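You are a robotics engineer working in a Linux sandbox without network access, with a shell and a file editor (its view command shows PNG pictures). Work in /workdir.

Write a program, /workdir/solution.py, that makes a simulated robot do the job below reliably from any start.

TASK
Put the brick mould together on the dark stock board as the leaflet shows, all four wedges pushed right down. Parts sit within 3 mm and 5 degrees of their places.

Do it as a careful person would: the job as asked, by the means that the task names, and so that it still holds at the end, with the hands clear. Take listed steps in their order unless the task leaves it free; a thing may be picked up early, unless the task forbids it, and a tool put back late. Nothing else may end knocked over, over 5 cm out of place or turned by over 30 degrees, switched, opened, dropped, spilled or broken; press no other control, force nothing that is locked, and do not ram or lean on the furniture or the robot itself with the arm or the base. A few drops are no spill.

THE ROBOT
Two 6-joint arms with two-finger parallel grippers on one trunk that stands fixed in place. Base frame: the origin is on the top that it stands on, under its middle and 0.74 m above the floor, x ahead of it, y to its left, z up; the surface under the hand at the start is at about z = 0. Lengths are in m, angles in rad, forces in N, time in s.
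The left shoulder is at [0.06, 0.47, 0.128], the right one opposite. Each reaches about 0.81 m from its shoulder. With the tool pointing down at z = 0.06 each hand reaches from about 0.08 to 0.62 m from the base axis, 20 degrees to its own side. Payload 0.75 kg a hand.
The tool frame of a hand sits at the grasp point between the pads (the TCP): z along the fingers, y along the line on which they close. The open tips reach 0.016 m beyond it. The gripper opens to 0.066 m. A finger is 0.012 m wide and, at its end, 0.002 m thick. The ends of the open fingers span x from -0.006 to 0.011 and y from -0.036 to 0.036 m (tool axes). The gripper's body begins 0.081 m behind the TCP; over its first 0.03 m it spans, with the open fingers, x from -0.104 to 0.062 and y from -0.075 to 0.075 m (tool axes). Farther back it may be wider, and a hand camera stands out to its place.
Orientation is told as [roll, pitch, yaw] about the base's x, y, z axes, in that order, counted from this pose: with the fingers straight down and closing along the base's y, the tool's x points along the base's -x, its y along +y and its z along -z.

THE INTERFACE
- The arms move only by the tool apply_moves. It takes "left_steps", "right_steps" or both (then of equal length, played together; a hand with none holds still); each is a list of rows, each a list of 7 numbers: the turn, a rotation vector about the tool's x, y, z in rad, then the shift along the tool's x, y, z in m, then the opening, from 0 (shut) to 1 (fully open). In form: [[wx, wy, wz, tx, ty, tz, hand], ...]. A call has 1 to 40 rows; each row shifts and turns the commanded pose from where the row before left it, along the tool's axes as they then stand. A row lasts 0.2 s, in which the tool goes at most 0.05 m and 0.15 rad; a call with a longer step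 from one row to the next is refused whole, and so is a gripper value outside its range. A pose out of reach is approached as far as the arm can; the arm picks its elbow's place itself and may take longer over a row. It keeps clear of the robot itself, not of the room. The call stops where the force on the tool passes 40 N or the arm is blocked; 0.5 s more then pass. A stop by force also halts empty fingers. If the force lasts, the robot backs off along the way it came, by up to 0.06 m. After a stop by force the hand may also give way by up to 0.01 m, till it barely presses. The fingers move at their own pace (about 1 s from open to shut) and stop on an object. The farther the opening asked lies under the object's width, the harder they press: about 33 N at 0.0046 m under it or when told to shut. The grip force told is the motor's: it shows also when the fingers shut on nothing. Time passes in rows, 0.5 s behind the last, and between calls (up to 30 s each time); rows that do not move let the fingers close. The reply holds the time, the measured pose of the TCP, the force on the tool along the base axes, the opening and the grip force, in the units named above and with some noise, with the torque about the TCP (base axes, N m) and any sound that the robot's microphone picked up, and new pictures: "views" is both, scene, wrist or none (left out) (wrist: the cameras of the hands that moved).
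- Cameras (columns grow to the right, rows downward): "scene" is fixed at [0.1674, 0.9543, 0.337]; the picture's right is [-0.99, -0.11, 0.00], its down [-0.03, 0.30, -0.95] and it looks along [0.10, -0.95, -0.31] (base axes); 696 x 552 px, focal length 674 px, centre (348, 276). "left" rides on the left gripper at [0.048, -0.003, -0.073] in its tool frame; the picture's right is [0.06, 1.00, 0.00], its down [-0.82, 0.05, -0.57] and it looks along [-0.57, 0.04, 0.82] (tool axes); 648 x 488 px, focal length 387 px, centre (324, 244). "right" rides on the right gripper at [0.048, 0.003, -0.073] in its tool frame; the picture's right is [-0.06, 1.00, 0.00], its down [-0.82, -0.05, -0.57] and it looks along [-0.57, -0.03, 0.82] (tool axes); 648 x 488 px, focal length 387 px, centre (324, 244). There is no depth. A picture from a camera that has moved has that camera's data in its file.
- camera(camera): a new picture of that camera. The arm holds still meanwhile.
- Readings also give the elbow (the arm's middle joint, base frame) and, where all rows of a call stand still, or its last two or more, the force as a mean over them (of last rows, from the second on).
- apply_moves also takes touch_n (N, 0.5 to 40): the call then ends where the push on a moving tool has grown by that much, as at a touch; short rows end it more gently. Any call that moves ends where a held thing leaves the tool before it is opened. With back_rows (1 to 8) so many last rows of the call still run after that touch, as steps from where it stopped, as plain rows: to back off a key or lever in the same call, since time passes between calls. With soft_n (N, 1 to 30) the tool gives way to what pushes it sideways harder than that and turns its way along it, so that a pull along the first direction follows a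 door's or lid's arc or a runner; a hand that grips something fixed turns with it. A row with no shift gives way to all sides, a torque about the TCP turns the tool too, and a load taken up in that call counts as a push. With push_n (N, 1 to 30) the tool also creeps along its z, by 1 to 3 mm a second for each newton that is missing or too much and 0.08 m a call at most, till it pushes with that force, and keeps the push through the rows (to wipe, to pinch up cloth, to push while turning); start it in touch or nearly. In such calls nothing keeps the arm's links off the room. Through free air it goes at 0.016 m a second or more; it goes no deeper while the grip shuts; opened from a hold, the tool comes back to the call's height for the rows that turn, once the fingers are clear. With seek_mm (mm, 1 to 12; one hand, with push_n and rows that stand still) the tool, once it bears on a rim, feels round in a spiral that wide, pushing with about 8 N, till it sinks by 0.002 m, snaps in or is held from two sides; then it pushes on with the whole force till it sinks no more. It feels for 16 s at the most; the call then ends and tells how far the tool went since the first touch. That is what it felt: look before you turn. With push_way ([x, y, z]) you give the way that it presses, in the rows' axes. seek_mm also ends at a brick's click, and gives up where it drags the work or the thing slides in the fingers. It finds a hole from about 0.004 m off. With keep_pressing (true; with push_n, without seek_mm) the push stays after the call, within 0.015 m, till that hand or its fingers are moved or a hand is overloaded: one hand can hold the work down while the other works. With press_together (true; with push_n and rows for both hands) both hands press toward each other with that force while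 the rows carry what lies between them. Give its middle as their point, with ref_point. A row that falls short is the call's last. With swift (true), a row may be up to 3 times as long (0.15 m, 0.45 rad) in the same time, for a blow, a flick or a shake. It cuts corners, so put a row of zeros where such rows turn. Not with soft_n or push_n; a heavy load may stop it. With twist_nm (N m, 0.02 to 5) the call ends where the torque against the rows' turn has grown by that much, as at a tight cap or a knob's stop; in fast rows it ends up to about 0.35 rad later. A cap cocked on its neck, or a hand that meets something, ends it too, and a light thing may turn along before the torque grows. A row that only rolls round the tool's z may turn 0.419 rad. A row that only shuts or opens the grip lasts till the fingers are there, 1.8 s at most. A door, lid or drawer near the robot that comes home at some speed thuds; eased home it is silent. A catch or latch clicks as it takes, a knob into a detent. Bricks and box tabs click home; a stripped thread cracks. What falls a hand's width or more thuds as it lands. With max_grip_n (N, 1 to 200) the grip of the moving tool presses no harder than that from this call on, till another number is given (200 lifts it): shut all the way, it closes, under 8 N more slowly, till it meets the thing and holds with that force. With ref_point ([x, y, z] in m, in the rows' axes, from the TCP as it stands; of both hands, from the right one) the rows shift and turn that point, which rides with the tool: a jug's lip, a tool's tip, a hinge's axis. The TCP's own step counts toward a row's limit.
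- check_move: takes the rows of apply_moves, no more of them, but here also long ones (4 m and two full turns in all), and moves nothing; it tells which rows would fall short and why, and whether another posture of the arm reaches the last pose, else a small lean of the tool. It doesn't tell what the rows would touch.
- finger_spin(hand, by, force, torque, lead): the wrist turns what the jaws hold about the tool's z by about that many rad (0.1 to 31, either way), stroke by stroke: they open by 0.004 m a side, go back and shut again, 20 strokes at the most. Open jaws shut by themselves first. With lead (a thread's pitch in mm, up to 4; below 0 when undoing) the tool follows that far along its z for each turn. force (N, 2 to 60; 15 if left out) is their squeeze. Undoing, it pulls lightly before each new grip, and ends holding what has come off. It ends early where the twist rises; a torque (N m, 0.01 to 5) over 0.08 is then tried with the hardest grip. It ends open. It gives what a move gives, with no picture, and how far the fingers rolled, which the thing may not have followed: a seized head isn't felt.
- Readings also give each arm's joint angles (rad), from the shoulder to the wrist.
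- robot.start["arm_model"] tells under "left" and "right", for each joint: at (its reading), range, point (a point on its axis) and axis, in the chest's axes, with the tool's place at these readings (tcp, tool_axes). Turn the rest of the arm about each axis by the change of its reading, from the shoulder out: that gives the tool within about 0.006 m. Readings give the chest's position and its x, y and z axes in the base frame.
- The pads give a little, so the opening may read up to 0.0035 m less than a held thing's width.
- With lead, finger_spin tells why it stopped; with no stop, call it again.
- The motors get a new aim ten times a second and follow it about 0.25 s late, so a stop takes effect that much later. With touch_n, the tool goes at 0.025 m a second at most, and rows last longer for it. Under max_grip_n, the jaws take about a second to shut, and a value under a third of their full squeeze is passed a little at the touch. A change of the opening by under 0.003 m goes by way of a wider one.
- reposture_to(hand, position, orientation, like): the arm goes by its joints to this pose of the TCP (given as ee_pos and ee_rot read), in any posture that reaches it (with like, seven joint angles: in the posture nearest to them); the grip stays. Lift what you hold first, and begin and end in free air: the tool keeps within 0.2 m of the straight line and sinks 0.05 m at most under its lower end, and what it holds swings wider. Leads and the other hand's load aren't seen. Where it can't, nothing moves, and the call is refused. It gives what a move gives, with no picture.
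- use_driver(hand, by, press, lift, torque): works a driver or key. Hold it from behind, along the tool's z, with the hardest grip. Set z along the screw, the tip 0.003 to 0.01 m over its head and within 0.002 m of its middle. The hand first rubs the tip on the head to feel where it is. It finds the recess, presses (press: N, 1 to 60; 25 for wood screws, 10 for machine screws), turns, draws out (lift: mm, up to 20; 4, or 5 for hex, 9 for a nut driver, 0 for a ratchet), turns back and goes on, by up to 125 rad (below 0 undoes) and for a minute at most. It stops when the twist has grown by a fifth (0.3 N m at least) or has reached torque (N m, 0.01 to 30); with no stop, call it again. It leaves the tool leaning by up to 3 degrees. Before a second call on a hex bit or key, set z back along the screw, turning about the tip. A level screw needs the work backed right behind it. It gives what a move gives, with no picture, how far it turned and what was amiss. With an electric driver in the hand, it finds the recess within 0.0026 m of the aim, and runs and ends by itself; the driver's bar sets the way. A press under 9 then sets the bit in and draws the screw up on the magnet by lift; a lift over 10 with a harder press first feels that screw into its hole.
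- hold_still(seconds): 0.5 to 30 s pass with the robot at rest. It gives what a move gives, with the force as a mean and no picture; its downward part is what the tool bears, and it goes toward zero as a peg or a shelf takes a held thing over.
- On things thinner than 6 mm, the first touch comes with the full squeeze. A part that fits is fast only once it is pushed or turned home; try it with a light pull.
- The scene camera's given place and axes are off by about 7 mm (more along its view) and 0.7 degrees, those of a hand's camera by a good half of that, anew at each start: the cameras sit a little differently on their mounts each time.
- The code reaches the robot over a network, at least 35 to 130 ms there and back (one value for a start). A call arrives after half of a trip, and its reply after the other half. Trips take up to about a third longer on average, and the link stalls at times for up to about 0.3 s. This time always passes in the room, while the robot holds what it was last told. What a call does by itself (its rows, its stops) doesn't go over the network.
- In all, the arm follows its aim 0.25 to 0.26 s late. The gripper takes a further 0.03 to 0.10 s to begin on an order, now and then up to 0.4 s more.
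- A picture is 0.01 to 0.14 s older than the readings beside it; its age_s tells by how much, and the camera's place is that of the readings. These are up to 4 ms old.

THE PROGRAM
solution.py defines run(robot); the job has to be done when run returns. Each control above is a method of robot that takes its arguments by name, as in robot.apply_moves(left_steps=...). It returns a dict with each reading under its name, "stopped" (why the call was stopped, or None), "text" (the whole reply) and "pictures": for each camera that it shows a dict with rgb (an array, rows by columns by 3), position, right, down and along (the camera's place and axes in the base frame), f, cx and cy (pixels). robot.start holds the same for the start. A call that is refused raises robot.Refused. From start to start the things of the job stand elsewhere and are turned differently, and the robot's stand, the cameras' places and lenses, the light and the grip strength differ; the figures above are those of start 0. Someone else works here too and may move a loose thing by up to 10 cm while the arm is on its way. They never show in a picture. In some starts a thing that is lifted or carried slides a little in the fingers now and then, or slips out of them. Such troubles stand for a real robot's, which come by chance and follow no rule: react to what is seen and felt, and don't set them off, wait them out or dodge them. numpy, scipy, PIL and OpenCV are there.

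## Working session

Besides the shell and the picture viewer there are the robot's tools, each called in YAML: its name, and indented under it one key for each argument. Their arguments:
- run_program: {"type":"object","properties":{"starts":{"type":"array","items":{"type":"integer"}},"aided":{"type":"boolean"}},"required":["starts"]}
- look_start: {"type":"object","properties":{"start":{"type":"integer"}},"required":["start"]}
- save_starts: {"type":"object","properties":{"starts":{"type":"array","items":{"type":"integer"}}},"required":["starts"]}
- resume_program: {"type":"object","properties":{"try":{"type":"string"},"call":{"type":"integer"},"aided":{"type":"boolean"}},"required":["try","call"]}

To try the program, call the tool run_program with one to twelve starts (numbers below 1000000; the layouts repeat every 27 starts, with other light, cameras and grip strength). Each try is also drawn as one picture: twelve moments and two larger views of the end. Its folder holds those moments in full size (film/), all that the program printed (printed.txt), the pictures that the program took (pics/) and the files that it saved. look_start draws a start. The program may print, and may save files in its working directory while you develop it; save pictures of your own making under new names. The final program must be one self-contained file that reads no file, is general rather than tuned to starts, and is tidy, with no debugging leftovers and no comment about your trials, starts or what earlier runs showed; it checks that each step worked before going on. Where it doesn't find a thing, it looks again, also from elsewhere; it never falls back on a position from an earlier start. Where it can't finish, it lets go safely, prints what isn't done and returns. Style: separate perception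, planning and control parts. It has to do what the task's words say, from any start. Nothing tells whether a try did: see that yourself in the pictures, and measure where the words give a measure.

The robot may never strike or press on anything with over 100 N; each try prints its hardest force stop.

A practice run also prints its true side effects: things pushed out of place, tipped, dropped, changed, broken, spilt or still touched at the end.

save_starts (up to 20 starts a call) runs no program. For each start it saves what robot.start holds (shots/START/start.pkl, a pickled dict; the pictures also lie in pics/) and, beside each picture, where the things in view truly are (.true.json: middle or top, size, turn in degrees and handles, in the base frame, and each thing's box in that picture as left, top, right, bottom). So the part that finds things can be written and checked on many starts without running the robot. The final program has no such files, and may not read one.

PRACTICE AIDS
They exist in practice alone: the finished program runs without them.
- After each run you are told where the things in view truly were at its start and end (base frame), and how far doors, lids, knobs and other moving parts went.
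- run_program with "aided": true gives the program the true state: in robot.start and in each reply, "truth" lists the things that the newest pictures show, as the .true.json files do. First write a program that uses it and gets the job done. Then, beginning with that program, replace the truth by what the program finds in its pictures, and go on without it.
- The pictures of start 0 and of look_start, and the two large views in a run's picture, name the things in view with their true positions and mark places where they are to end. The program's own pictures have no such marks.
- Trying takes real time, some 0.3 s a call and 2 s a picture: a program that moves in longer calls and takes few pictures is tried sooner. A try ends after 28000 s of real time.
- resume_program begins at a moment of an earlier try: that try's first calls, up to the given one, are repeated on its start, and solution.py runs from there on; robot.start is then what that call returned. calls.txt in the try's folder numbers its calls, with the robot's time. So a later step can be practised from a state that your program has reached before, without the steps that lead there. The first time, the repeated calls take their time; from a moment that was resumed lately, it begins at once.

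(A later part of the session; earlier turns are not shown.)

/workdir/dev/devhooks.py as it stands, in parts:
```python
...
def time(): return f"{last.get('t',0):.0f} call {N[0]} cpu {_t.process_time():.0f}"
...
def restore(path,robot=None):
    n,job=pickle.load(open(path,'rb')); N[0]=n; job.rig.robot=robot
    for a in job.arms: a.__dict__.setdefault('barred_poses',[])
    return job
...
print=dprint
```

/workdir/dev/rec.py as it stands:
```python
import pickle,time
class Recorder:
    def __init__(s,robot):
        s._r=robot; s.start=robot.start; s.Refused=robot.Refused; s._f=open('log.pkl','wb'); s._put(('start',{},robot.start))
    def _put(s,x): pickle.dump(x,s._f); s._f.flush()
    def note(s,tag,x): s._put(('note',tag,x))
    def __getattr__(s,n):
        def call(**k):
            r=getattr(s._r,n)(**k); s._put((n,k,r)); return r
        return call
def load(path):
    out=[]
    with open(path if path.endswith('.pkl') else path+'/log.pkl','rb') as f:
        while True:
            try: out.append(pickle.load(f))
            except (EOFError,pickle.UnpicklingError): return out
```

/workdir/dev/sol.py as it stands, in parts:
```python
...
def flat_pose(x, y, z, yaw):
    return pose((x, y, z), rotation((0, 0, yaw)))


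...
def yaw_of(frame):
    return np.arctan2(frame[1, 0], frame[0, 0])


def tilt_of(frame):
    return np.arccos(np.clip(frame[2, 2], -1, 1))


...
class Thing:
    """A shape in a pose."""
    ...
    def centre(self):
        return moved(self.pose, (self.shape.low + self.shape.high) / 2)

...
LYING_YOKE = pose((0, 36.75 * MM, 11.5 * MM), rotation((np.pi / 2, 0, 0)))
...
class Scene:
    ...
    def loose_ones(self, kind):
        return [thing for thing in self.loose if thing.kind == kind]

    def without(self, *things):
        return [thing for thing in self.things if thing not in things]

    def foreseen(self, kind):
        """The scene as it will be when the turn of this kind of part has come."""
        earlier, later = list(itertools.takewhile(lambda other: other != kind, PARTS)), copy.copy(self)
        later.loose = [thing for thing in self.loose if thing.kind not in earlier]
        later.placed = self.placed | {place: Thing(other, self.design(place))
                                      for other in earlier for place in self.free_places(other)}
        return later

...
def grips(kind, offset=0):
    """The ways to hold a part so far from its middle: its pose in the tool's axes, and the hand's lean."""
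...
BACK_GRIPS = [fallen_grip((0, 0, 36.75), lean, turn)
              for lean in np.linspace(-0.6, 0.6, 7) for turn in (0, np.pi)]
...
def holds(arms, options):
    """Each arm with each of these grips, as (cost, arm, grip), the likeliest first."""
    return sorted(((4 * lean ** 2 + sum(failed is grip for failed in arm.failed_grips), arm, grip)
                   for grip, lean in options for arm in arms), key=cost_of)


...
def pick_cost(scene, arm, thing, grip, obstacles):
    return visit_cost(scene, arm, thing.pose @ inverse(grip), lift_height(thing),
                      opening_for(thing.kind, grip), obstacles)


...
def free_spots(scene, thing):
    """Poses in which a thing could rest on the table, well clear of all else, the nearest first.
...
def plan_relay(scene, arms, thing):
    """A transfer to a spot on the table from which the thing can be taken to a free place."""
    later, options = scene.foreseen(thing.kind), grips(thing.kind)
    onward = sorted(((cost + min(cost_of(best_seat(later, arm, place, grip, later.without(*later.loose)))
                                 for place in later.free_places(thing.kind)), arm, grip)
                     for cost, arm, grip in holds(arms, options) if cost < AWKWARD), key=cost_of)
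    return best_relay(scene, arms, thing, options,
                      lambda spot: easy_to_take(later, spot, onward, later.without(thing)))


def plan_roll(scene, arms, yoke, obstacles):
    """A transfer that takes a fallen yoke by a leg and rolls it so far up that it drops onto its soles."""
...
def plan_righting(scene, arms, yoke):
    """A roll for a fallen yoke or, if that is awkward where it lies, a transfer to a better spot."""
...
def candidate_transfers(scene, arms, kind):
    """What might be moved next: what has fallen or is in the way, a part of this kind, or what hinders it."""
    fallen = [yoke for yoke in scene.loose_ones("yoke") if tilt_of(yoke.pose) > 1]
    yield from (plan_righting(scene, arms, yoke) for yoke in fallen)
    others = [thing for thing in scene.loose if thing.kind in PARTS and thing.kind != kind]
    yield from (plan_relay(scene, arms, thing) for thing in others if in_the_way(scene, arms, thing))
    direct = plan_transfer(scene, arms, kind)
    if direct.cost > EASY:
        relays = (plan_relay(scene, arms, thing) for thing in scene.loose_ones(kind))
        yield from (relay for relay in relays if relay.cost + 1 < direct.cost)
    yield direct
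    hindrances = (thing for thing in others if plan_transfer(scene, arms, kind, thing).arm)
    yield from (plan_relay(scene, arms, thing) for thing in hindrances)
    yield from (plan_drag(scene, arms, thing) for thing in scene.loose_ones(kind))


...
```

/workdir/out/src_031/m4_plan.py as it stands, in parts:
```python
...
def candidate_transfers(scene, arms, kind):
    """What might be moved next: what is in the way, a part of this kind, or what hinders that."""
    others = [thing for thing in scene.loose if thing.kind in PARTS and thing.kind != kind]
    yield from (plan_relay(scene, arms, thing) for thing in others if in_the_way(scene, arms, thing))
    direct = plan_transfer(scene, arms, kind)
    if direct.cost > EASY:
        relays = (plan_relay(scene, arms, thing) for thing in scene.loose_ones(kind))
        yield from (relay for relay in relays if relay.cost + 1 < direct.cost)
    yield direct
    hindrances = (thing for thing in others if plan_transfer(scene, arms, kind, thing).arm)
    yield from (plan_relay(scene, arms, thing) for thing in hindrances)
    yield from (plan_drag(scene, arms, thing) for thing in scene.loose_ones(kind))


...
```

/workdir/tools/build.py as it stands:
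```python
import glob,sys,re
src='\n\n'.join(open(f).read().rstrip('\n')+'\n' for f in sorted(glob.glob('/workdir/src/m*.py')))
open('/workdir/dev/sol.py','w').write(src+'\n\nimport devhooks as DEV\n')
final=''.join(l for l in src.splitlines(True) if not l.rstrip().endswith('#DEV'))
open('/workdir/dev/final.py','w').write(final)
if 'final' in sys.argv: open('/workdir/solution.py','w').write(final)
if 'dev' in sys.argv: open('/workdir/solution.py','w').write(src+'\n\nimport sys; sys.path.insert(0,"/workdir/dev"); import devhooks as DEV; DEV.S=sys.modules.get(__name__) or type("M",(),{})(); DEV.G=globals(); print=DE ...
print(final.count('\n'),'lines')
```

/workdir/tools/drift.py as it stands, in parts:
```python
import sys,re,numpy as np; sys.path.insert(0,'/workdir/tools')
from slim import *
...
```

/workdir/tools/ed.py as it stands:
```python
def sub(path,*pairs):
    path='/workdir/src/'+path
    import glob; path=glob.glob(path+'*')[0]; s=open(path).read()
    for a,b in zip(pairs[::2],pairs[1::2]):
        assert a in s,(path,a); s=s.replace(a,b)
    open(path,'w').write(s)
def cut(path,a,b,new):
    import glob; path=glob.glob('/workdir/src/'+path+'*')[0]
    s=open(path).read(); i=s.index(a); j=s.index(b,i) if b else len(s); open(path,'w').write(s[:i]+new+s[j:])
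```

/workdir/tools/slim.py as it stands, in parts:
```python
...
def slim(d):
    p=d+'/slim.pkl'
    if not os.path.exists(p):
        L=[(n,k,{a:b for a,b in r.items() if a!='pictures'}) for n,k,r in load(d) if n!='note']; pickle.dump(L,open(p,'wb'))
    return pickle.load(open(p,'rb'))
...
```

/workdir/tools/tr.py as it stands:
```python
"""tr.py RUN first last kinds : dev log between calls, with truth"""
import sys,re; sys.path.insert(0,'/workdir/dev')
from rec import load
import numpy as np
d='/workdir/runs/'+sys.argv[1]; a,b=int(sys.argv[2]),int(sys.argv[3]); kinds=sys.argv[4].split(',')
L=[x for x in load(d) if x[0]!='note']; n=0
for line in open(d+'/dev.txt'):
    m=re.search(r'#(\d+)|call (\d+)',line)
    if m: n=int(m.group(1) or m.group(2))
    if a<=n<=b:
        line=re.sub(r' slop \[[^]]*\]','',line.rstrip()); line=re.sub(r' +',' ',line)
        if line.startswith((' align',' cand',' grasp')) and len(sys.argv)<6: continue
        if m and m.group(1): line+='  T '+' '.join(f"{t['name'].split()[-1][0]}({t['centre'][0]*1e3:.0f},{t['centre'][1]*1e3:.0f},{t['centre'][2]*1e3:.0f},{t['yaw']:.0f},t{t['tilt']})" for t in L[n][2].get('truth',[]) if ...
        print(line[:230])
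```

run_program:
  starts: [3,16,22]
  aided: true

```text
start 3: the program ran to its end; ended at 468 s after 150 calls; force stops 0; side effects: none; picture: runs/033_start3/film.png
truly, at the start (base frame, m): frog block middle [0.154, 0.092, 0.01], turned 99.0 degrees; mould side middle [0.336, 0.288, 0.041], turned 3.0 degrees; mould end middle [0.304, 0.373, 0.041], turned -75.0 degrees; steel yoke middle [0.286, 0.452, 0.022], turned -98.0 degrees; wedge middle [0.61, 0.457, 0.031], turned -46.0 degrees; wedge middle [0.533, 0.355, 0.031], turned -68.0 degrees; mould side middle [0.284, -0.159, 0.041], turned -178.0 degrees; mould end middle [0.218, -0.203, 0.041], turned -96.0 degrees; steel yoke middle [0.173, -0.327, 0.022], turned 47.0 degrees; wedge middle [0.494, -0.132, 0.031], turned -144.0 degrees; wedge middle [0.615, -0.161, 0.031], turned 64.0 degrees; wedge holder middle [0.46, 0.395, 0.024], turned -90.0 degrees; wedge holder middle [0.46, -0.255, 0.024], turned -90.0 degrees; leaflet middle [0.706, 0.182, 0.133], turned -89.0 degrees
truly, at the end (base frame, m): frog block middle [0.154, 0.092, 0.01], turned 99.0 degrees; mould side middle [0.336, 0.288, 0.041], turned 3.0 degrees; mould end middle [0.304, 0.373, 0.041], turned -75.0 degrees; steel yoke middle [0.302, 0.584, 0.022], turned -3.0 degrees; wedge middle [0.61, 0.457, 0.031], turned -46.0 degrees; wedge middle [0.533, 0.355, 0.031], turned -68.0 degrees; mould side middle [0.284, -0.159, 0.041], turned -178.0 degrees; mould end middle [0.218, -0.203, 0.041], turned -96.0 degrees; steel yoke middle [0.333, -0.399, 0.022], turned -57.0 degrees; wedge middle [0.494, -0.132, 0.031], turned -144.0 degrees; wedge middle [0.615, -0.161, 0.031], turned 64.0 degrees;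 wedge holder middle [0.46, 0.395, 0.024], turned -90.0 degrees; wedge holder middle [0.46, -0.255, 0.024], turned -90.0 degrees
Setback in toppling stopped in row 11 (right hand): the held thing left the tool; the commanded pose is now the measured one [17]
trial 0 righted after 0 steps
trial 1 righted after 4 steps

start 16: the program ran to its end; ended at 808 s after 183 calls; force stops 0; side effects: none; picture: runs/033_start16/film.png
truly, at the start (base frame, m): frog block middle [0.178, -0.158, 0.01], turned 92.0 degrees; mould side middle [0.405, 0.103, 0.041], turned -1.0 degrees; mould end middle [0.274, 0.187, 0.041], turned -82.0 degrees; steel yoke middle [0.174, 0.304, 0.022], turned 101.0 degrees; wedge middle [0.514, 0.155, 0.031], turned 175.0 degrees; wedge middle [0.54, -0.033, 0.031], turned -95.0 degrees; mould side middle [0.375, -0.376, 0.041], turned -178.0 degrees; mould end middle [0.274, -0.475, 0.041], turned -82.0 degrees; steel yoke middle [0.466, -0.254, 0.022], turned -32.0 degrees; wedge middle [0.542, -0.427, 0.031], turned -108.0 degrees; wedge middle [0.559, -0.482, 0.031], turned -5.0 degrees; wedge holder middle [0.46, 0.195, 0.024], turned -90.0 degrees; wedge holder middle [0.46, -0.455, 0.024], turned -90.0 degrees
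truly, at the end (base frame, m): frog block middle [0.38, -0.131, 0.042], turned 90.0 degrees; mould side middle [0.405, 0.103, 0.041], turned -1.0 degrees; mould end middle [0.274, 0.187, 0.041], turned -82.0 degrees; steel yoke middle [0.392, 0.427, 0.022], turned 120.0 degrees; wedge middle [0.514, 0.155, 0.031], turned 175.0 degrees; wedge middle [0.51, -0.561, 0.031], turned -121.0 degrees; mould side middle [0.375, -0.376, 0.041], turned -178.0 degrees; mould end middle [0.274, -0.475, 0.041], turned -82.0 degrees; steel yoke middle [0.348, -0.579, 0.011], turned -109.0 degrees; wedge middle [0.542, -0.427, 0.031], turned -108.0 degrees; wedge middle [0.559, -0.482, 0.031], turned -5.0 degrees; wedge holder middle [0.46, -0.455, 0.024], turned -90.0 degrees; wedge holder middle [0.46, 0.195, 0.024], turned -90.0 degrees
trial 0 righted after 0 steps
Setback: no frog is to be seen within reach [([0.392, 0.427, 0.022], 120.0, 0), ([0.348, -0.579, 0.011], -109.0, 90)] [132]
Setback: no frog is to be seen within reach [([0.392, 0.427, 0.022], 120.0, 0), ([0.348, -0.579, 0.011], -109.0, 90)] [143]
Setback: no frog is to be seen within reach [([0.392, 0.427, 0.022], 120.0, 0), ([0.348, -0.579, 0.011], -109.0, 90)] [151]
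Setback: no frog is to be seen within reach [([0.392, 0.427, 0.022], 120.0, 0), ([0.348, -0.579, 0.011], -109.0, 90)] [159]
Setback: no frog is to be seen within reach [([0.392, 0.427, 0.022], 120.0, 0), ([0.348, -0.579, 0.011], -109.0, 90)] [167]
Setback: no frog is to be seen within reach [([0.392, 0.427, 0.022], 120.0, 0), ([0.348, -0.579, 0.011], -109.0, 90)] [175]
trial 1 FAILED

start 22: the program ran to its end; ended at 416 s after 131 calls; force stops 0; side effects: none; picture: runs/033_start22/film.png
truly, at the start (base frame, m): frog block middle [0.097, 0.125, 0.01], turned 67.0 degrees; mould side middle [0.319, 0.3, 0.041], turned 4.0 degrees; mould end middle [0.269, 0.377, 0.041], turned -87.0 degrees; steel yoke middle [0.228, 0.493, 0.022], turned -34.0 degrees; wedge middle [0.356, 0.513, 0.031], turned -94.0 degrees; wedge middle [0.366, 0.407, 0.031], turned -110.0 degrees; mould side middle [0.361, -0.155, 0.041], turned -180.0 degrees; mould end middle [0.341, -0.234, 0.041], turned -118.0 degrees; steel yoke middle [0.262, -0.384, 0.022], turned -129.0 degrees; wedge middle [0.582, -0.15, 0.031], turned -90.0 degrees; wedge middle [0.45, -0.349, 0.031], turned 168.0 degrees; wedge holder middle [0.46, 0.395, 0.024], turned -90.0 degrees; wedge holder middle [0.46, -0.255, 0.024], turned -90.0 degrees; leaflet middle [0.654, 0.103, 0.133], turned -100.0 degrees
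truly, at the end (base frame, m): frog block middle [0.097, 0.125, 0.01], turned 67.0 degrees; mould side middle [0.319, 0.3, 0.041], turned 4.0 degrees; mould end middle [0.269, 0.377, 0.041], turned -87.0 degrees; steel yoke middle [0.323, 0.535, 0.022], turned -29.0 degrees; wedge middle [0.356, 0.513, 0.031], turned -94.0 degrees; wedge middle [0.366, 0.407, 0.031], turned -110.0 degrees; mould side middle [0.361, -0.155, 0.041], turned -180.0 degrees; mould end middle [0.341, -0.234, 0.041], turned -118.0 degrees; steel yoke middle [0.284, -0.403, 0.022], turned -30.0 degrees; wedge middle [0.582, -0.15, 0.031], turned -90.0 degrees; wedge middle [0.45, -0.349, 0.031], turned 168.0 degrees; wedge holder middle [0.46, 0.395, 0.024], turned -90.0 degrees; wedge holder middle [0.46, -0.255, 0.024], turned -90.0 degrees
trial 0 righted after 0 steps
Setback: something has been moved [([0.323, 0.535, 0.022], -29.0, 0), ([0.284, -0.403, 0.022], -30.0, 0)] [129]
trial 1 righted after 2 steps
```

```bash
cd /workdir; for s in 3 16 22; do echo "== $s"; cut -c1-170 runs/033_start$s/dev.txt | sed 's/slop \[[^]]*\]//' | grep -v "align\|grasp miss\|^   side\|held #\|cand [^y]" | awk '/TOPPLED|SEEN|AFTER|Setback|^yoke|^frog|^wedge|survey|cand/ || (/sight/ && $3<0.85)' | head -32; done
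```

```text
== 3
survey 30 call 8 cpu 45 {} leaflet [array([0.709, 0.183])] board [0.38  0.072]
Setback in toppling stopped in row 11 (right hand): the held thing left the tool; the commanded pose is now the measured one
survey 116 call 28 cpu 92 {} leaflet [array([0.71, 0.18])] board [0.381 0.072]
SEEN [([0.287, 0.454, 0.021], 0), ([0.174, -0.323, 0.021], 0)]
TOPPLED [([0.457, 0.599, 0.011], -30.0, 90), ([0.174, -0.324, 0.022], 46.0, 0)]
TOPPLED [([0.457, 0.599, 0.011], -30.0, 90), ([0.305, -0.28, 0.011], 120.0, 90)]
survey 263 call 70 cpu 120 {} leaflet [array([0.71 , 0.182])] board [0.38  0.072]
SEEN [([0.457, 0.602, 0.011], 90), ([0.305, -0.279, 0.011], 90)]
yoke left from [0.457 0.602 0.011] to [0.313 0.6   0.011] lean 90 cost 3.6 t 263 call 70 cpu 135
AFTER [([0.335, 0.598, 0.011], -180.0, 90), ([0.305, -0.28, 0.011], 120.0, 90)]
yoke left from [0.336 0.6   0.012] to [0.303 0.6   0.   ] lean 57 cost 2.4 t 344 call 92 cpu 136
   sight #110 0.69 moved [ -6.2  -4.7  -0.   -0.1   0.  -66. ] 
AFTER [([0.302, 0.584, 0.022], -3.0, 0), ([0.305, -0.28, 0.011], 120.0, 90)]
yoke right from [ 0.305 -0.279  0.011] to [ 0.328 -0.392  0.011] lean 90 cost 3.9 t 376 call 110 cpu 149
AFTER [([0.302, 0.584, 0.022], -3.0, 0), ([0.318, -0.373, 0.011], 120.0, 90)]
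yoke right from [ 0.319 -0.372  0.012] to [ 0.335 -0.4    0.   ] lean 57 cost 1.8 t 431 call 131 cpu 151
AFTER [([0.302, 0.584, 0.022], -3.0, 0), ([0.333, -0.399, 0.022], -57.0, 0)]
== 16
survey 30 call 8 cpu 43 {} leaflet [array([ 0.696, -0.178])] board [ 0.382 -0.129]
TOPPLED [([0.27, 0.43, 0.022], 120.0, 0), ([0.466, -0.254, 0.022], -32.0, 2)]
TOPPLED [([0.27, 0.43, 0.022], 120.0, 0), ([0.431, -0.563, 0.022], -90.0, 0)]
survey 161 call 48 cpu 75 {} leaflet [array([ 0.697, -0.178])] board [ 0.382 -0.128]
SEEN [([0.272, 0.433, 0.022], 0), ([0.433, -0.562, 0.022], 0)]
TOPPLED [([0.392, 0.427, 0.022], 120.0, 0), ([0.431, -0.563, 0.022], -90.0, 0)]
TOPPLED [([0.392, 0.427, 0.022], 120.0, 0), ([0.348, -0.579, 0.011], -109.0, 90)]
survey 294 call 89 cpu 101 {} leaflet [array([ 0.696, -0.177])] board [ 0.381 -0.128]
SEEN [([0.393, 0.429, 0.022], 0), ([0.35, -0.577, 0.012], 90)]
wedge right from [ 0.542 -0.032  0.031] to [ 0.51 -0.56  0.  ] lean 50 cost 5.4 t 294 call 89 cpu 153
AFTER [([0.392, 0.427, 0.022], 120.0, 0), ([0.348, -0.579, 0.011], -109.0, 90)]
frog right from [ 0.179 -0.156  0.01 ] to ('frog', 0) lean 0 cost 0.8 t 370 call 109 cpu 178
AFTER [([0.392, 0.427, 0.022], 120.0, 0), ([0.348, -0.579, 0.011], -109.0, 90)]
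Setback: no frog is to be seen within reach [([0.392, 0.427, 0.022], 120.0, 0), ([0.348, -0.579, 0.011], -109.0, 90)]
survey 511 call 143 cpu 235 {} leaflet [array([ 0.697, -0.177])] board [ 0.381 -0.128]
Setback: no frog is to be seen within reach [([0.392, 0.427, 0.022], 120.0, 0), ([0.348, -0.579, 0.011], -109.0, 90)]
survey 570 call 151 cpu 320 {} leaflet [array([ 0.696, -0.179])] board [ 0.381 -0.128]
Setback: no frog is to be seen within reach [([0.392, 0.427, 0.022], 120.0, 0), ([0.348, -0.579, 0.011], -109.0, 90)]
survey 629 call 159 cpu 396 {} leaflet [array([ 0.696, -0.179])] board [ 0.381 -0.128]
Setback: no frog is to be seen within reach [([0.392, 0.427, 0.022], 120.0, 0), ([0.348, -0.579, 0.011], -109.0, 90)]
survey 688 call 167 cpu 480 {} leaflet [array([ 0.696, -0.178])] board [ 0.381 -0.128]
Setback: no frog is to be seen within reach [([0.392, 0.427, 0.022], 120.0, 0), ([0.348, -0.579, 0.011], -109.0, 90)]
survey 748 call 175 cpu 553 {} leaflet [array([ 0.695, -0.179])] board [ 0.381 -0.128]
Setback: no frog is to be seen within reach [([0.392, 0.427, 0.022], 120.0, 0), ([0.348, -0.579, 0.011], -109.0, 90)]
survey 808 call 183 cpu 618 {} leaflet [array([ 0.696, -0.18 ])] board [ 0.381 -0.128]
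== 22
survey 30 call 8 cpu 44 {} leaflet [array([0.654, 0.102])] board [0.379 0.068]
TOPPLED [([0.277, 0.598, 0.022], -30.0, 0), ([0.262, -0.384, 0.022], -129.0, 0)]
TOPPLED [([0.277, 0.598, 0.022], -30.0, 0), ([0.236, -0.431, 0.022], -149.0, 0)]
survey 151 call 48 cpu 77 {} leaflet [array([0.655, 0.1  ])] board [0.38  0.068]
SEEN [([0.236, -0.434, 0.022], 0), ([0.277, 0.596, 0.021], 0)]
TOPPLED [([0.277, 0.598, 0.022], -30.0, 0), ([0.284, -0.403, 0.022], -30.0, 0)]
TOPPLED [([0.51, 0.597, 0.011], 62.0, 90), ([0.284, -0.403, 0.022], -30.0, 0)]
   cand yoke 0.38 [ 0.27 -0.43  0.  ]
   cand yoke 0.49 [ 0.3  -0.38  0.  ]
survey 294 call 89 cpu 108 {} leaflet [array([0.656, 0.1  ])] board [0.379 0.068]
SEEN [([0.284, -0.406, 0.022], 0), ([0.509, 0.595, 0.011], 90)]
yoke left from [0.509 0.595 0.011] to [0.302 0.542 0.011] lean 90 cost 3.4 t 294 call 89 cpu 124
AFTER [([0.283, 0.553, 0.011], 150.0, 90), ([0.284, -0.403, 0.022], -30.0, 0)]
yoke left from [0.283 0.55  0.012] to [0.311 0.533 0.   ] lean 57 cost 2.7 t 376 call 111 cpu 125
   sight #129 0.25 moved [-4.2 -4.4  0.   0.   0.1 55.9] 
   cand yoke 0.13 [0.351 0.578 0.   ]
   cand yoke 0.54 [0.336 0.548 0.   ]
Setback: something has been moved [([0.323, 0.535, 0.022], -29.0, 0), ([0.284, -0.403, 0.022], -30.0, 0)]
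```

```bash
cd /workdir; export OMP_NUM_THREADS=1 OPENBLAS_NUM_THREADS=1; cat > /tmp/t.py <<'EOF'
import sys,os,time,glob; sys.path.insert(0,'/workdir/dev')
import sol,devhooks as DEV,numpy as np,re
from sol import *
job=DEV.restore('/workdir/runs/033_start16/ck089.pkl'); sc=job.scene
yoke=[y for y in sc.loose_ones('yoke') if tilt_of(y.pose)>1][0]
print('takes',[round(pick_cost(sc,a,yoke,g,sc.without(yoke)),1) for c,a,g in holds(job.arms,BACK_GRIPS) if a.hand=='right'])
spots=list(free_spots(sc,yoke)); print(len(spots),'spots', sum(s.centre[1]<0 for s in spots))
good=[s for s in spots if plan_roll(sc,job.arms,s,sc.without(yoke)).arm]; print([(s.centre[:2].round(2).tolist(),round(np.degrees(yaw_of(s.pose)))) for s in good][:20])
later=sc.foreseen('yoke'); t=time.time(); p=plan_righting(later,job.arms,yoke); print(p.cost,p.goal,time.time()-t)
obst=sc.fixtures
for y in (-.6,-.5,-.4,-.3,-.2):
    print(y,' | '.join(''.join((lambda c:'.' if c==np.inf else str(min(9,int(c))))(plan_roll(sc,job.arms[1:],Thing('yoke',flat_pose(x,y,0,a)@LYING_YOKE),obst).cost) for a in np.radians(np.arange(0,360,15))) for x in (.2,.3,.4,.5,.6)))
EOF
python3 /tmp/t.py
```

```text
takes [np.float64(0.4), np.float64(1.0), np.float64(0.3), np.float64(0.7), np.float64(0.7), np.float64(1.6), np.float64(0.4), np.float64(1.9), np.float64(1.8), np.float64(2.5), np.float64(3.9), np.float64(3.6), np.float64(0.7), inf]
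351 spots 68
[([0.54, 0.31], 120), ([0.25, 0.36], -90)]
2.6930601721988197 [[ 1.    -0.007  0.     0.349]
 [ 0.007  1.     0.    -0.544]
 [-0.    -0.     1.    -0.   ]
 [ 0.     0.     0.     1.   ]] 0.22312402725219727
-0.6 .....4...........22211.. | 1125..21..3...2...322111 | 1122..22321.........2211 | 113.....211..........321 | 13........1............1
-0.5 .............235....32.. | 11124..4211111222..22211 | 11112..21111122......221 | 1114.....211127.......21 | 113.......211..........4
-0.4 2...............23....32 | 111112...221111122...222 | 211112..32111122......22 | 1112......21112........2 | 212........212..........
-0.3 2111.122...4211111222..2 | 21111122..2111112238..63 | 2111122..32211112......3 | 21112......11112........ | .219........21..........
-0.2 .32.223123..211111227... | .22111425..22111122..... | .21112......21112....... | .31114......2112........ | ..2..........3..........
```

```bash
cd /workdir; export OMP_NUM_THREADS=1 OPENBLAS_NUM_THREADS=1; cat > /tmp/e.py <<'EOF'
import sys
sys.path.insert(0,'/workdir/tools')
from ed import *
sub('m4','''    """What might be moved next: what has fallen or is in the way, a part of this kind, or what hinders it."""
    fallen = [yoke for yoke in scene.loose_ones("yoke") if tilt_of(yoke.pose) > 1]
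    yield from (plan_righting(scene, arms, yoke) for yoke in fallen)
''','''    """What might be moved next: what is in the way, a part of this kind, or what hinders that."""
''','''    later, options = scene.foreseen(thing.kind), grips(thing.kind)
''','''    if thing.kind == "yoke" and tilt_of(thing.pose) > 1:
        return plan_righting(scene, arms, thing)
    later, options = scene.foreseen(thing.kind), grips(thing.kind)
''')
EOF
python3 /tmp/e.py && python3 tools/build.py; grep -H "^wedge .* 0\.0[01][0-9]*\] to" runs/*/dev.txt | cut -c1-140 | head; grep -H "Setback" runs/02[1-7]*/dev.txt | cut -c1-130 | grep -v "left the tool" | head -30; ls runs/027_start120/*.pkl; grep "^wedge\|^yoke" runs/027_start120/dev.txt
```

```text
2065 lines
runs/019_start47/dev.txt:wedge right from [ 0.325 -0.336  0.009] to ('wedge', 2) lean 60 cost 5.9 t 706 call 261 cpu 112
runs/021_start74/dev.txt:wedge right from [ 0.325 -0.337  0.008] to [ 0.335 -0.363  0.003] lean 60 cost 4.8 t 589 call 245 cpu 71
runs/021_start74/dev.txt:wedge right from [ 0.321 -0.335  0.008] to ('wedge', 2) lean 30 cost 2.1 t 638 call 265 cpu 72
runs/023_start47/dev.txt:wedge right from [ 0.325 -0.338  0.008] to [ 0.335 -0.363  0.003] lean 60 cost 4.9 t 680 call 265 cpu 131
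runs/023_start47/dev.txt:wedge right from [ 0.321 -0.335  0.008] to ('wedge', 2) lean 30 cost 2.2 t 738 call 286 cpu 133
runs/021_start30/dev.txt:Setback: the end is not right in its place
runs/021_start30/dev.txt:Setback: the end is not right in its place
runs/021_start30/dev.txt:Setback: the end is not right in its place
runs/021_start30/dev.txt:Setback: the end is not right in its place
runs/021_start30/dev.txt:Setback: a pose is out of reach
runs/021_start30/dev.txt:Setback: a pose is out of reach
runs/021_start30/dev.txt:Setback: a pose is out of reach
runs/021_start30/dev.txt:Setback: a pose is out of reach
runs/021_start30/dev.txt:Setback: a pose is out of reach
runs/021_start30/dev.txt:Setback: a pose is out of reach
runs/021_start30/dev.txt:Setback: a pose is out of reach
runs/021_start30/dev.txt:Setback: a pose is out of reach
runs/021_start30/dev.txt:Setback: a pose is out of reach
runs/021_start30/dev.txt:Setback: a pose is out of reach
runs/021_start30/dev.txt:Setback: a pose is out of reach
runs/021_start30/dev.txt:Setback: a pose is out of reach
runs/021_start30/dev.txt:Setback: a pose is out of reach
runs/021_start32/dev.txt:Setback: something has been moved
runs/021_start32/dev.txt:Setback: the end is not right in its place
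runs/021_start32/dev.txt:Setback: the end is not right in its place
runs/021_start32/dev.txt:Setback: the end is not right in its place
runs/021_start32/dev.txt:Setback: the end is not to be seen in the hand
runs/021_start32/dev.txt:Setback: the end is not to be seen in the hand
runs/021_start32/dev.txt:Setback: the end is not to be seen in the hand
runs/021_start32/dev.txt:Setback: the end is not to be seen in the hand
runs/021_start32/dev.txt:Setback: the end is not to be seen in the hand
runs/021_start32/dev.txt:Setback: the end is not to be seen in the hand
runs/021_start32/dev.txt:Setback: the end is not to be seen in the hand
runs/021_start32/dev.txt:Setback: the end is not to be seen in the hand
runs/021_start32/dev.txt:Setback: the end is not to be seen in the hand
runs/027_start120/ck000.pkl
runs/027_start120/ck008.pkl
runs/027_start120/ck029.pkl
runs/027_start120/ck043.pkl
runs/027_start120/ck055.pkl
runs/027_start120/ck069.pkl
runs/027_start120/ck093.pkl
runs/027_start120/ck107.pkl
runs/027_start120/ck119.pkl
runs/027_start120/ck133.pkl
runs/027_start120/ck152.pkl
runs/027_start120/ck166.pkl
runs/027_start120/ck184.pkl
runs/027_start120/ck199.pkl
runs/027_start120/ck210.pkl
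runs/027_start120/ck224.pkl
runs/027_start120/ck232.pkl
runs/027_start120/ck246.pkl
runs/027_start120/ck261.pkl
runs/027_start120/ck275.pkl
runs/027_start120/ck290.pkl
runs/027_start120/ck304.pkl
runs/027_start120/ck316.pkl
runs/027_start120/ck330.pkl
runs/027_start120/ck343.pkl
runs/027_start120/ck353.pkl
runs/027_start120/log.pkl
runs/027_start120/slim.pkl
wedge right from [ 0.532 -0.163  0.031] to [ 0.55 -0.36  0.  ] lean 20 cost 5.8 t 30 call 8 cpu 68
yoke left from [0.265 0.367 0.021] to ('yoke', 0) lean 20 cost 1.9 t 507 call 184 cpu 107
yoke right from [ 0.253 -0.326  0.021] to ('yoke', 1) lean 0 cost 3.1 t 584 call 210 cpu 112
wedge left from [0.366 0.297 0.031] to ('wedge', 1) lean 0 cost 0.7 t 638 call 232 cpu 126
wedge right from [ 0.406 -0.374  0.031] to ('wedge', 3) lean 0 cost 0.7 t 721 call 261 cpu 138
wedge right from [ 0.55  -0.359  0.031] to ('wedge', 2) lean 10 cost 1.3 t 799 call 290 cpu 148
wedge left from [0.236 0.458 0.031] to ('wedge', 0) lean 10 cost 1.7 t 857 call 316 cpu 154
```

```bash
cd /workdir; python3 tools/build.py dev
```

```text
2065 lines
```

run_program:
  starts: [205,206]
  aided: true

```text
start 205: the program ran to its end; ended at 1256 s after 409 calls; force stops 0; side effects: none; picture: runs/034_start205/film.png
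truly, at the start (base frame, m): frog block middle [0.178, -0.157, 0.01], turned 92.0 degrees; mould side middle [0.405, 0.103, 0.041], turned -1.0 degrees; mould end middle [0.274, 0.187, 0.041], turned -82.0 degrees; steel yoke middle [0.174, 0.304, 0.022], turned 101.0 degrees; wedge middle [0.514, 0.155, 0.031], turned 175.0 degrees; wedge middle [0.54, -0.033, 0.031], turned -95.0 degrees; mould side middle [0.376, -0.376, 0.041], turned -178.0 degrees; mould end middle [0.274, -0.475, 0.041], turned -82.0 degrees; steel yoke middle [0.466, -0.254, 0.022], turned -32.0 degrees; wedge middle [0.543, -0.427, 0.031], turned -108.0 degrees; wedge middle [0.559, -0.482, 0.031], turned -5.0 degrees; wedge holder middle [0.46, 0.195, 0.024], turned -90.0 degrees; wedge holder middle [0.46, -0.455, 0.024], turned -90.0 degrees; leaflet middle [0.692, -0.18, 0.133], turned -94.0 degrees
truly, at the end (base frame, m): frog block middle [0.38, -0.13, 0.042], turned 90.0 degrees; mould side middle [0.317, -0.129, 0.061], turned 90.0 degrees; mould end middle [0.381, -0.007, 0.061], turned -90.0 degrees; steel yoke middle [0.381, 0.028, 0.089], turned 90.0 degrees; wedge middle [0.459, 0.028, 0.092], turned -180.0 degrees; wedge middle [0.302, -0.288, 0.092], turned -90.0 degrees; mould side middle [0.444, -0.129, 0.061], turned -90.0 degrees; mould end middle [0.381, -0.253, 0.061], turned -90.0 degrees; steel yoke middle [0.381, -0.288, 0.089], turned 90.0 degrees; wedge middle [0.301, 0.029, 0.092], turned -90.0 degrees; wedge middle [0.461, -0.288, 0.092], turned 0.0 degrees; wedge holder middle [0.46, -0.455, 0.024], turned -90.0 degrees
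Setback: something has been moved [240]
Setback: the wedge does not look right in its place [310]
Done: the mould is together. [409]

start 206: the program ran to its end; ended at 931 s after 315 calls; force stops 0; side effects: none; picture: runs/034_start206/film.png
truly, at the start (base frame, m): frog block middle [0.171, -0.1, 0.01], turned -111.0 degrees; mould side middle [0.368, 0.194, 0.041], turned -5.0 degrees; mould end middle [0.231, 0.275, 0.041], turned -67.0 degrees; steel yoke middle [0.246, 0.363, 0.022], turned 110.0 degrees; wedge middle [0.325, 0.447, 0.031], turned -62.0 degrees; wedge middle [0.379, 0.31, 0.031], turned -122.0 degrees; mould side middle [0.392, -0.263, 0.041], turned -179.0 degrees; mould end middle [0.256, -0.304, 0.041], turned -85.0 degrees; steel yoke middle [0.429, -0.48, 0.022], turned 65.0 degrees; wedge middle [0.519, -0.357, 0.031], turned 40.0 degrees; wedge middle [0.373, -0.367, 0.031], turned -62.0 degrees; wedge holder middle [0.46, 0.295, 0.024], turned -90.0 degrees; wedge holder middle [0.46, -0.355, 0.024], turned -90.0 degrees; leaflet middle [0.694, -0.119, 0.133], turned -90.0 degrees
truly, at the end (base frame, m): frog block middle [0.38, -0.029, 0.042], turned -90.0 degrees; mould side middle [0.316, -0.03, 0.061], turned 90.0 degrees; mould end middle [0.379, 0.093, 0.061], turned -90.0 degrees; steel yoke middle [0.38, 0.129, 0.089], turned -90.0 degrees; wedge middle [0.3, 0.129, 0.092], turned -90.0 degrees; wedge middle [0.459, 0.129, 0.092], turned -180.0 degrees; mould side middle [0.443, -0.03, 0.061], turned -90.0 degrees; mould end middle [0.379, -0.153, 0.061], turned -90.0 degrees; steel yoke middle [0.381, -0.188, 0.089], turned 91.0 degrees; wedge middle [0.46, -0.187, 0.092], turned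 90.0 degrees; wedge middle [0.301, -0.189, 0.092], turned 1.0 degrees; wedge holder middle [0.46, -0.355, 0.024], turned -90.0 degrees; wedge holder middle [0.46, 0.295, 0.024], turned -90.0 degrees
Done: the mould is together. [315]
```

```bash
cd /workdir; export OMP_NUM_THREADS=1; python3 tools/tr.py 034_start205 232 262 yoke x | grep -v "^ side\|^ cand\|align\|grasp" | cut -c1-210; echo ...; python3 tools/tr.py 034_start205 283 335 wedge,yoke | cut -c1-230
```

```text
 placed #235 0.84 moved [-0.9 -0.8 -1.6 13.2 -2.9 -4.7]  T y(385,-287,89,90,t0)
yoke left from [0.175 0.307 0.021] to ('yoke', 0) lean 25 cost 2.4 t 699 call 235 cpu 187
 sight #238 0.97 moved [ 2.6 -3. -0. -0. -0.1 -10.1]  T y(385,-287,89,90,t0)
 sight #240 0.00 moved [0. 0. 0. 0. 0. 0.]  T y(385,-287,89,90,t0)
Setback: something has been moved
survey 751 call 250 cpu 230 {} leaflet [array([ 0.697, -0.179])] board [ 0.382 -0.129]
 holder(0.462,-0.454,0.024) holder(0.462,0.196,0.024) wedge(0.544,-0.426,0.031) wedge(0.511,-0.559,0.031) wedge(0.561,-0.481,0.031) wedge(0.516,0.156,0.031) yoke(0.133,0.251,0.021)
yoke left from [0.133 0.251 0.021] to ('yoke', 0) lean 20 cost 2.0 t 751 call 250 cpu 235
 sight #252 0.91 moved [-2.2 -1.7 -0. -0. 0.1 4. ]  T y(385,-287,89,90,t0)
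 sight #254 0.98 moved [ 0.2 -0.5 -0. -0. 0.2 0.2]  T y(385,-287,89,90,t0)
 held #260 0.94 moved [ 0.6 0. 0.1 0.9 -0.4 2.8] grip [-0.6 -0. -0.1 -1.8 -0.4 2.3]  T y(385,-287,89,90,t0)
 lookout [ 0.846 -0.074 1.419 0.097 1.37 -0.257]
...
 placed #284 0.94/0.91 moved [ 2.1 -0.8 -0.3 0.8 5. 1.3]  T y(382,29,89,90,t0) y(385,-287,89,90,t0)
wedge right from [ 0.511 -0.559 0.031] to ('wedge', 3) lean 0 cost 0.8 t 879 call 284 cpu 260
 sight #287 0.91 moved [ 0.3 -0.2 0. -0.1 0. -4.2]  T y(382,29,89,90,t0) y(385,-287,89,90,t0)
 sight #289 0.93 moved [ 0.1 -0.2 0. -0.1 -0. 0.8]  T y(382,29,89,90,t0) y(385,-287,89,90,t0)
 held #295 0.88 moved [-0.2 -0.5 0.6 -9.8 3.2 5.6] grip [-0.1 0. 0. 4.7 -6.9 5.2]  T y(382,29,89,90,t0) y(385,-287,89,90,t0)
 lookout None
 held #297 0.90 moved [-0.3 0.1 -1.2 9.7 -4. -5.1] grip [-0.2 -0. 0.4 0.2 4.3 -4.4]  T y(382,29,89,90,t0) w(305,-288,149,-90,t0) y(385,-287,89,90,t0)
 held #299 0.87 moved [-0.2 -0.1 -0.2 -1.5 2.4 0.2] grip [-0. 0.1 0.1 2.2 -0.5 0.1]  T y(382,29,89,90,t0) w(306,-288,148,-89,t1) y(385,-287,89,90,t0)
 lower 35 at 36.8 miss 0.7 [1. 0.3 4.1]
 held #303 0.84 moved [ 0.1 0.2 0.2 1.3 -3.4 -3.8] grip [ 0. 0. -0.1 -1.3 0.5 -4.2]  T y(382,29,89,90,t0) w(305,-287,129,-90,t0) y(385,-287,89,90,t0)
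 lower 21 at 21.9 miss 1.4 [2.4 0.1 4.1]
 lower 7 at 8.9 miss 0.6 [2. 0.7 3.8]
 lower -7 at -0.7 miss 0.8 [-0.1 -0.7 22.6]
 placed #310 0.33 moved [ 0.5 -1.7 -0.6 -9.1 6.3 0.3]  T y(382,29,89,90,t0) w(301,-288,92,-90,t0) y(381,-287,89,90,t0)
Setback: the wedge does not look right in its place
 dropped? wedge 0.83 [ 0.303 -0.287 0.092]
survey 993 call 319 cpu 299 {} leaflet [array([ 0.696, -0.178])] board [ 0.382 -0.129]
 holder(0.462,-0.454,0.024) holder(0.462,0.196,0.024) wedge(0.544,-0.426,0.031) wedge(0.560,-0.480,0.031) wedge(0.516,0.156,0.031)
wedge right from [ 0.56 -0.48 0.031] to ('wedge', 2) lean 10 cost 0.9 t 993 call 319 cpu 310
 sight #321 0.94 moved [ 1.1 -0.5 0. 0.1 0.1 -7.1]  T y(382,29,89,90,t0) w(301,-288,92,-90,t0) y(381,-287,89,90,t0)
 sight #323 0.96 moved [-0.4 -0.2 0. 0.1 0.1 -4.3]  T y(382,29,89,90,t0) w(301,-288,92,-90,t0) y(381,-287,89,90,t0)
 held #329 0.93 moved [ -0.2 -1.1 -0.3 -18. 5.7 0.1] grip [ 0.3 -0. -0.5 -17.4 -5.2 2.9]  T y(382,29,89,90,t0) w(301,-288,92,-90,t0) y(381,-287,89,90,t0)
 lookout None
 held #331 0.79 moved [-0.5 0. 0.4 1.1 -0.5 1.3] grip [-0.1 -0. 0.1 -0.4 2.5 1.3]  T y(382,29,89,90,t0) w(301,-288,92,-90,t0) y(381,-287,89,90,t0) w(462,-287,152,0,t1)
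 held #333 0.86 moved [-0.3 0.1 0.2 1.6 1.7 1.5] grip [-0. -0. 0. 0.4 -1.7 0.6]  T y(382,29,89,90,t0) w(301,-288,92,-90,t0) y(381,-287,89,90,t0) w(460,-287,146,1,t1)
 lower 35 at 34.6 miss 0.7 [0.3 0.6 3.6]
```

```bash
cd /workdir; export OMP_NUM_THREADS=1; python3 tools/tr.py 034_start205 208 236 yoke,side x | cut -c1-250; python3 -c "
import cv2,numpy as np,glob
fs=sorted(glob.glob('runs/034_start205/v2[23]*.jpg')); print(fs)
ims=[cv2.imread(f)[:,:648] for f in fs if int(f.split('/v')[1][:3])<=235][-3:]+[cv2.imread('runs/034_start205/v310_placed.jpg')[:,:648]]
cv2.imwrite('out/m.png',np.vstack([np.hstack(ims[:2]),np.hstack(ims[2:])]))"
```

```text
 placed #210 0.94/0.88 moved [ 0.9 1. -0.2 10.1 1.9 0.4]  T s(316,-131,61,90,t0) s(444,-130,61,-90,t0) y(311,-560,22,-90,t0)
yoke right from [ 0.313 -0.56 0.021] to ('yoke', 1) lean 20 cost 1.8 t 626 call 210 cpu 182
 sight #213 0.98 moved [-1. 0.6 -0. -0. -0.1 -2.4]  T s(316,-131,61,90,t0) s(444,-130,61,-90,t0) y(311,-560,22,-90,t0)
 sight #215 0.98 moved [ 1.1 0.7 -0. -0. -0.3 -0.5]  T s(316,-131,61,90,t0) s(444,-130,61,-90,t0) y(311,-560,22,-90,t0)
 grasp miss [ 0.1 -0.7 0.4 -0.4 0.5 6.2]
 held #221 0.93 moved [-1. -0. 0.1 -1.4 10.1 -2.7] grip [ -0.6 -0. -0.1 -0.4 -10.1 -3. ]  T s(316,-131,61,90,t0) s(444,-130,61,-90,t0) y(312,-562,125,-90,t0)
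 lookout None
 held #224 0.91 moved [ 1.1 -0.3 -1.4 3.3 -3.4 -0.2] grip [0.2 0. 0.5 0.3 2.5 0.7]  T s(316,-131,61,90,t0) s(444,-130,61,-90,t0) y(377,-290,140,90,t1)
 held #226 0.92 moved [-0.4 -0.3 0.7 -0.9 2.6 0.2] grip [-0. 0. 0.2 0.5 -1.2 -0.2]  T s(316,-131,61,90,t0) s(444,-130,61,-90,t0) y(381,-290,107,90,t0)
 align 0 miss 0.9 dz -0.3
 align 1 miss 1.3 dz -1.2
 align 2 miss 0.7 dz -0.5
 lower -4 at -0.4 miss 1.4 [-0.4 -1. 4.6]
 wiggled at -0.6 miss 3.8 [-6.3 -3.8 2.5]
 placed #235 0.84 moved [-0.9 -0.8 -1.6 13.2 -2.9 -4.7]  T s(316,-130,61,90,t0) s(444,-130,61,-90,t0) y(385,-287,89,90,t0)
yoke left from [0.175 0.307 0.021] to ('yoke', 0) lean 25 cost 2.4 t 699 call 235 cpu 187
['runs/034_start205/v221_held.jpg', 'runs/034_start205/v224_held.jpg', 'runs/034_start205/v226_held.jpg', 'runs/034_start205/v235_placed.jpg', 'runs/034_start205/v238_sight.jpg']
```

View /workdir/out/m.png

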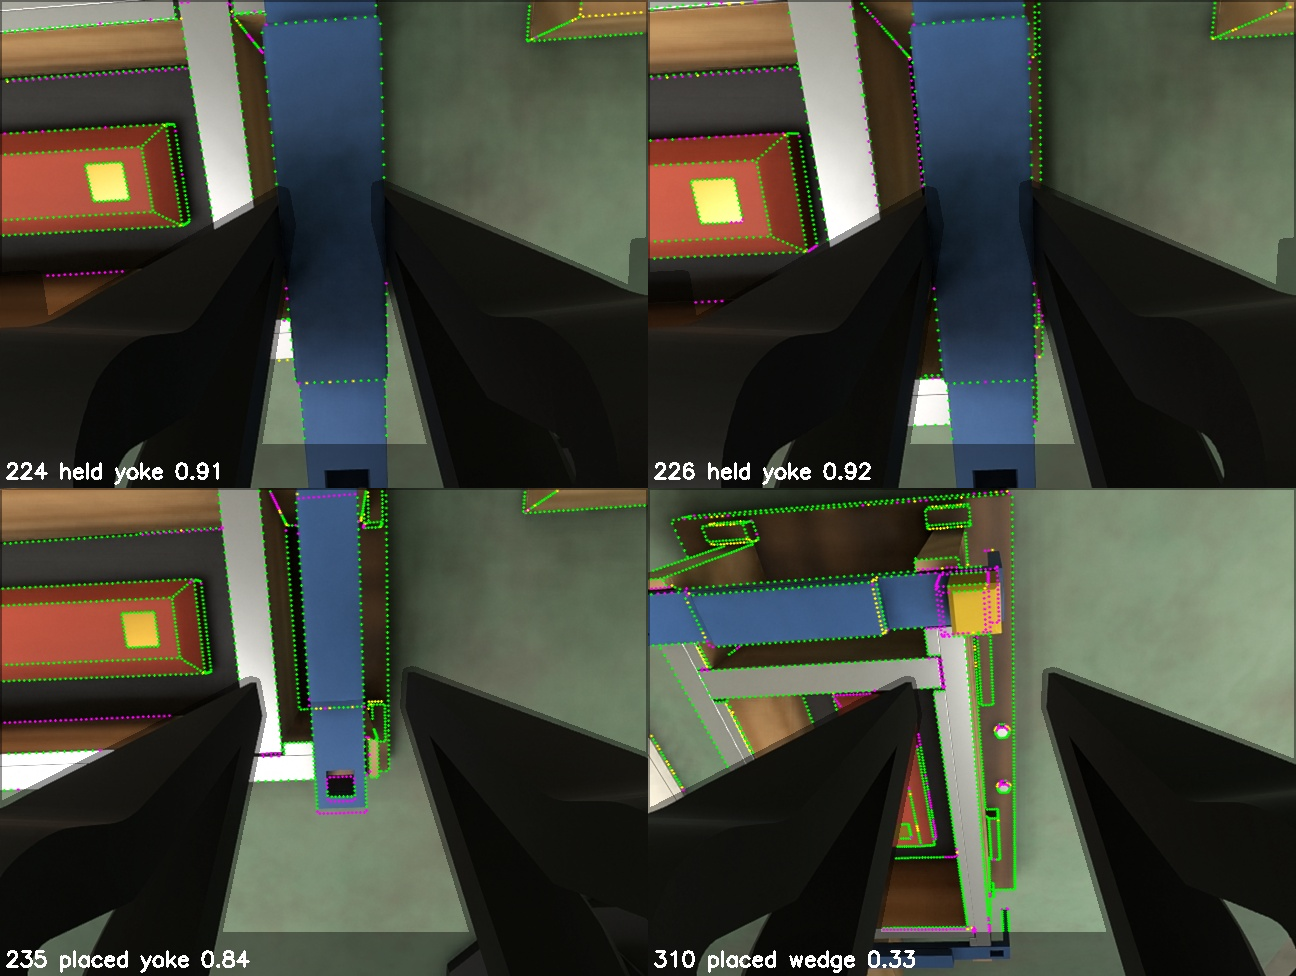

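```bash
cd /workdir; export OMP_NUM_THREADS=1; cat tools/slim.py | head -20; cat > /tmp/w.py <<'EOF'
import sys,re,glob,pickle,os; sys.path.insert(0,'/workdir/dev')
import numpy as np
from rec import load
np.set_printoptions(precision=1,suppress=True)
for d in sorted(glob.glob('/workdir/runs/02[367]_*')+glob.glob('/workdir/runs/034_*')):
    txt=open(d+'/dev.txt').read()
    if 'wiggled' not in txt: continue
    L=pickle.load(open(d+'/slim.pkl','rb')) if os.path.exists(d+'/slim.pkl') else load(d)
    L=[x for x in L if x[0]!='note']
    for k in range(2,len(L)):
        for h in ('left','right'):
            rows=L[k][1].get(h+'_steps')
            if rows is not None and len(rows)==20 and L[k][2][h+'_grip_force']>15 and np.abs(np.array(rows)[:,3:6]).sum()<0.09 and L[k][2][h+'_ee_pos'][2]<0.12:
                a,b=np.array(L[k-1][2][h+'_ee_pos']),np.array(L[k][2][h+'_ee_pos']); out=(a-[0.06,0.47 if h=='left' else -0.47,0])*[1,1,0]; out/=np.linalg.norm(out)
                if abs(L[k][2][h+'_finger_gap']-0.0225)<0.001: print(d[-12:],k,h,'shift',(b-a)*1e3,'outwards',round((b-a)@out*1e3,1),'out dir',out.round(2)[:2])
EOF
python3 /tmp/w.py
```

```text
"""cache logs without pictures"""
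import sys,glob,os,pickle; sys.path.insert(0,'/workdir/dev')
from rec import load
def slim(d):
    p=d+'/slim.pkl'
    if not os.path.exists(p):
        L=[(n,k,{a:b for a,b in r.items() if a!='pictures'}) for n,k,r in load(d) if n!='note']; pickle.dump(L,open(p,'wb'))
    return pickle.load(open(p,'rb'))
def runs(*pre): return sorted(sum((glob.glob(f'/workdir/runs/{p}_*') for p in pre),[]))
```

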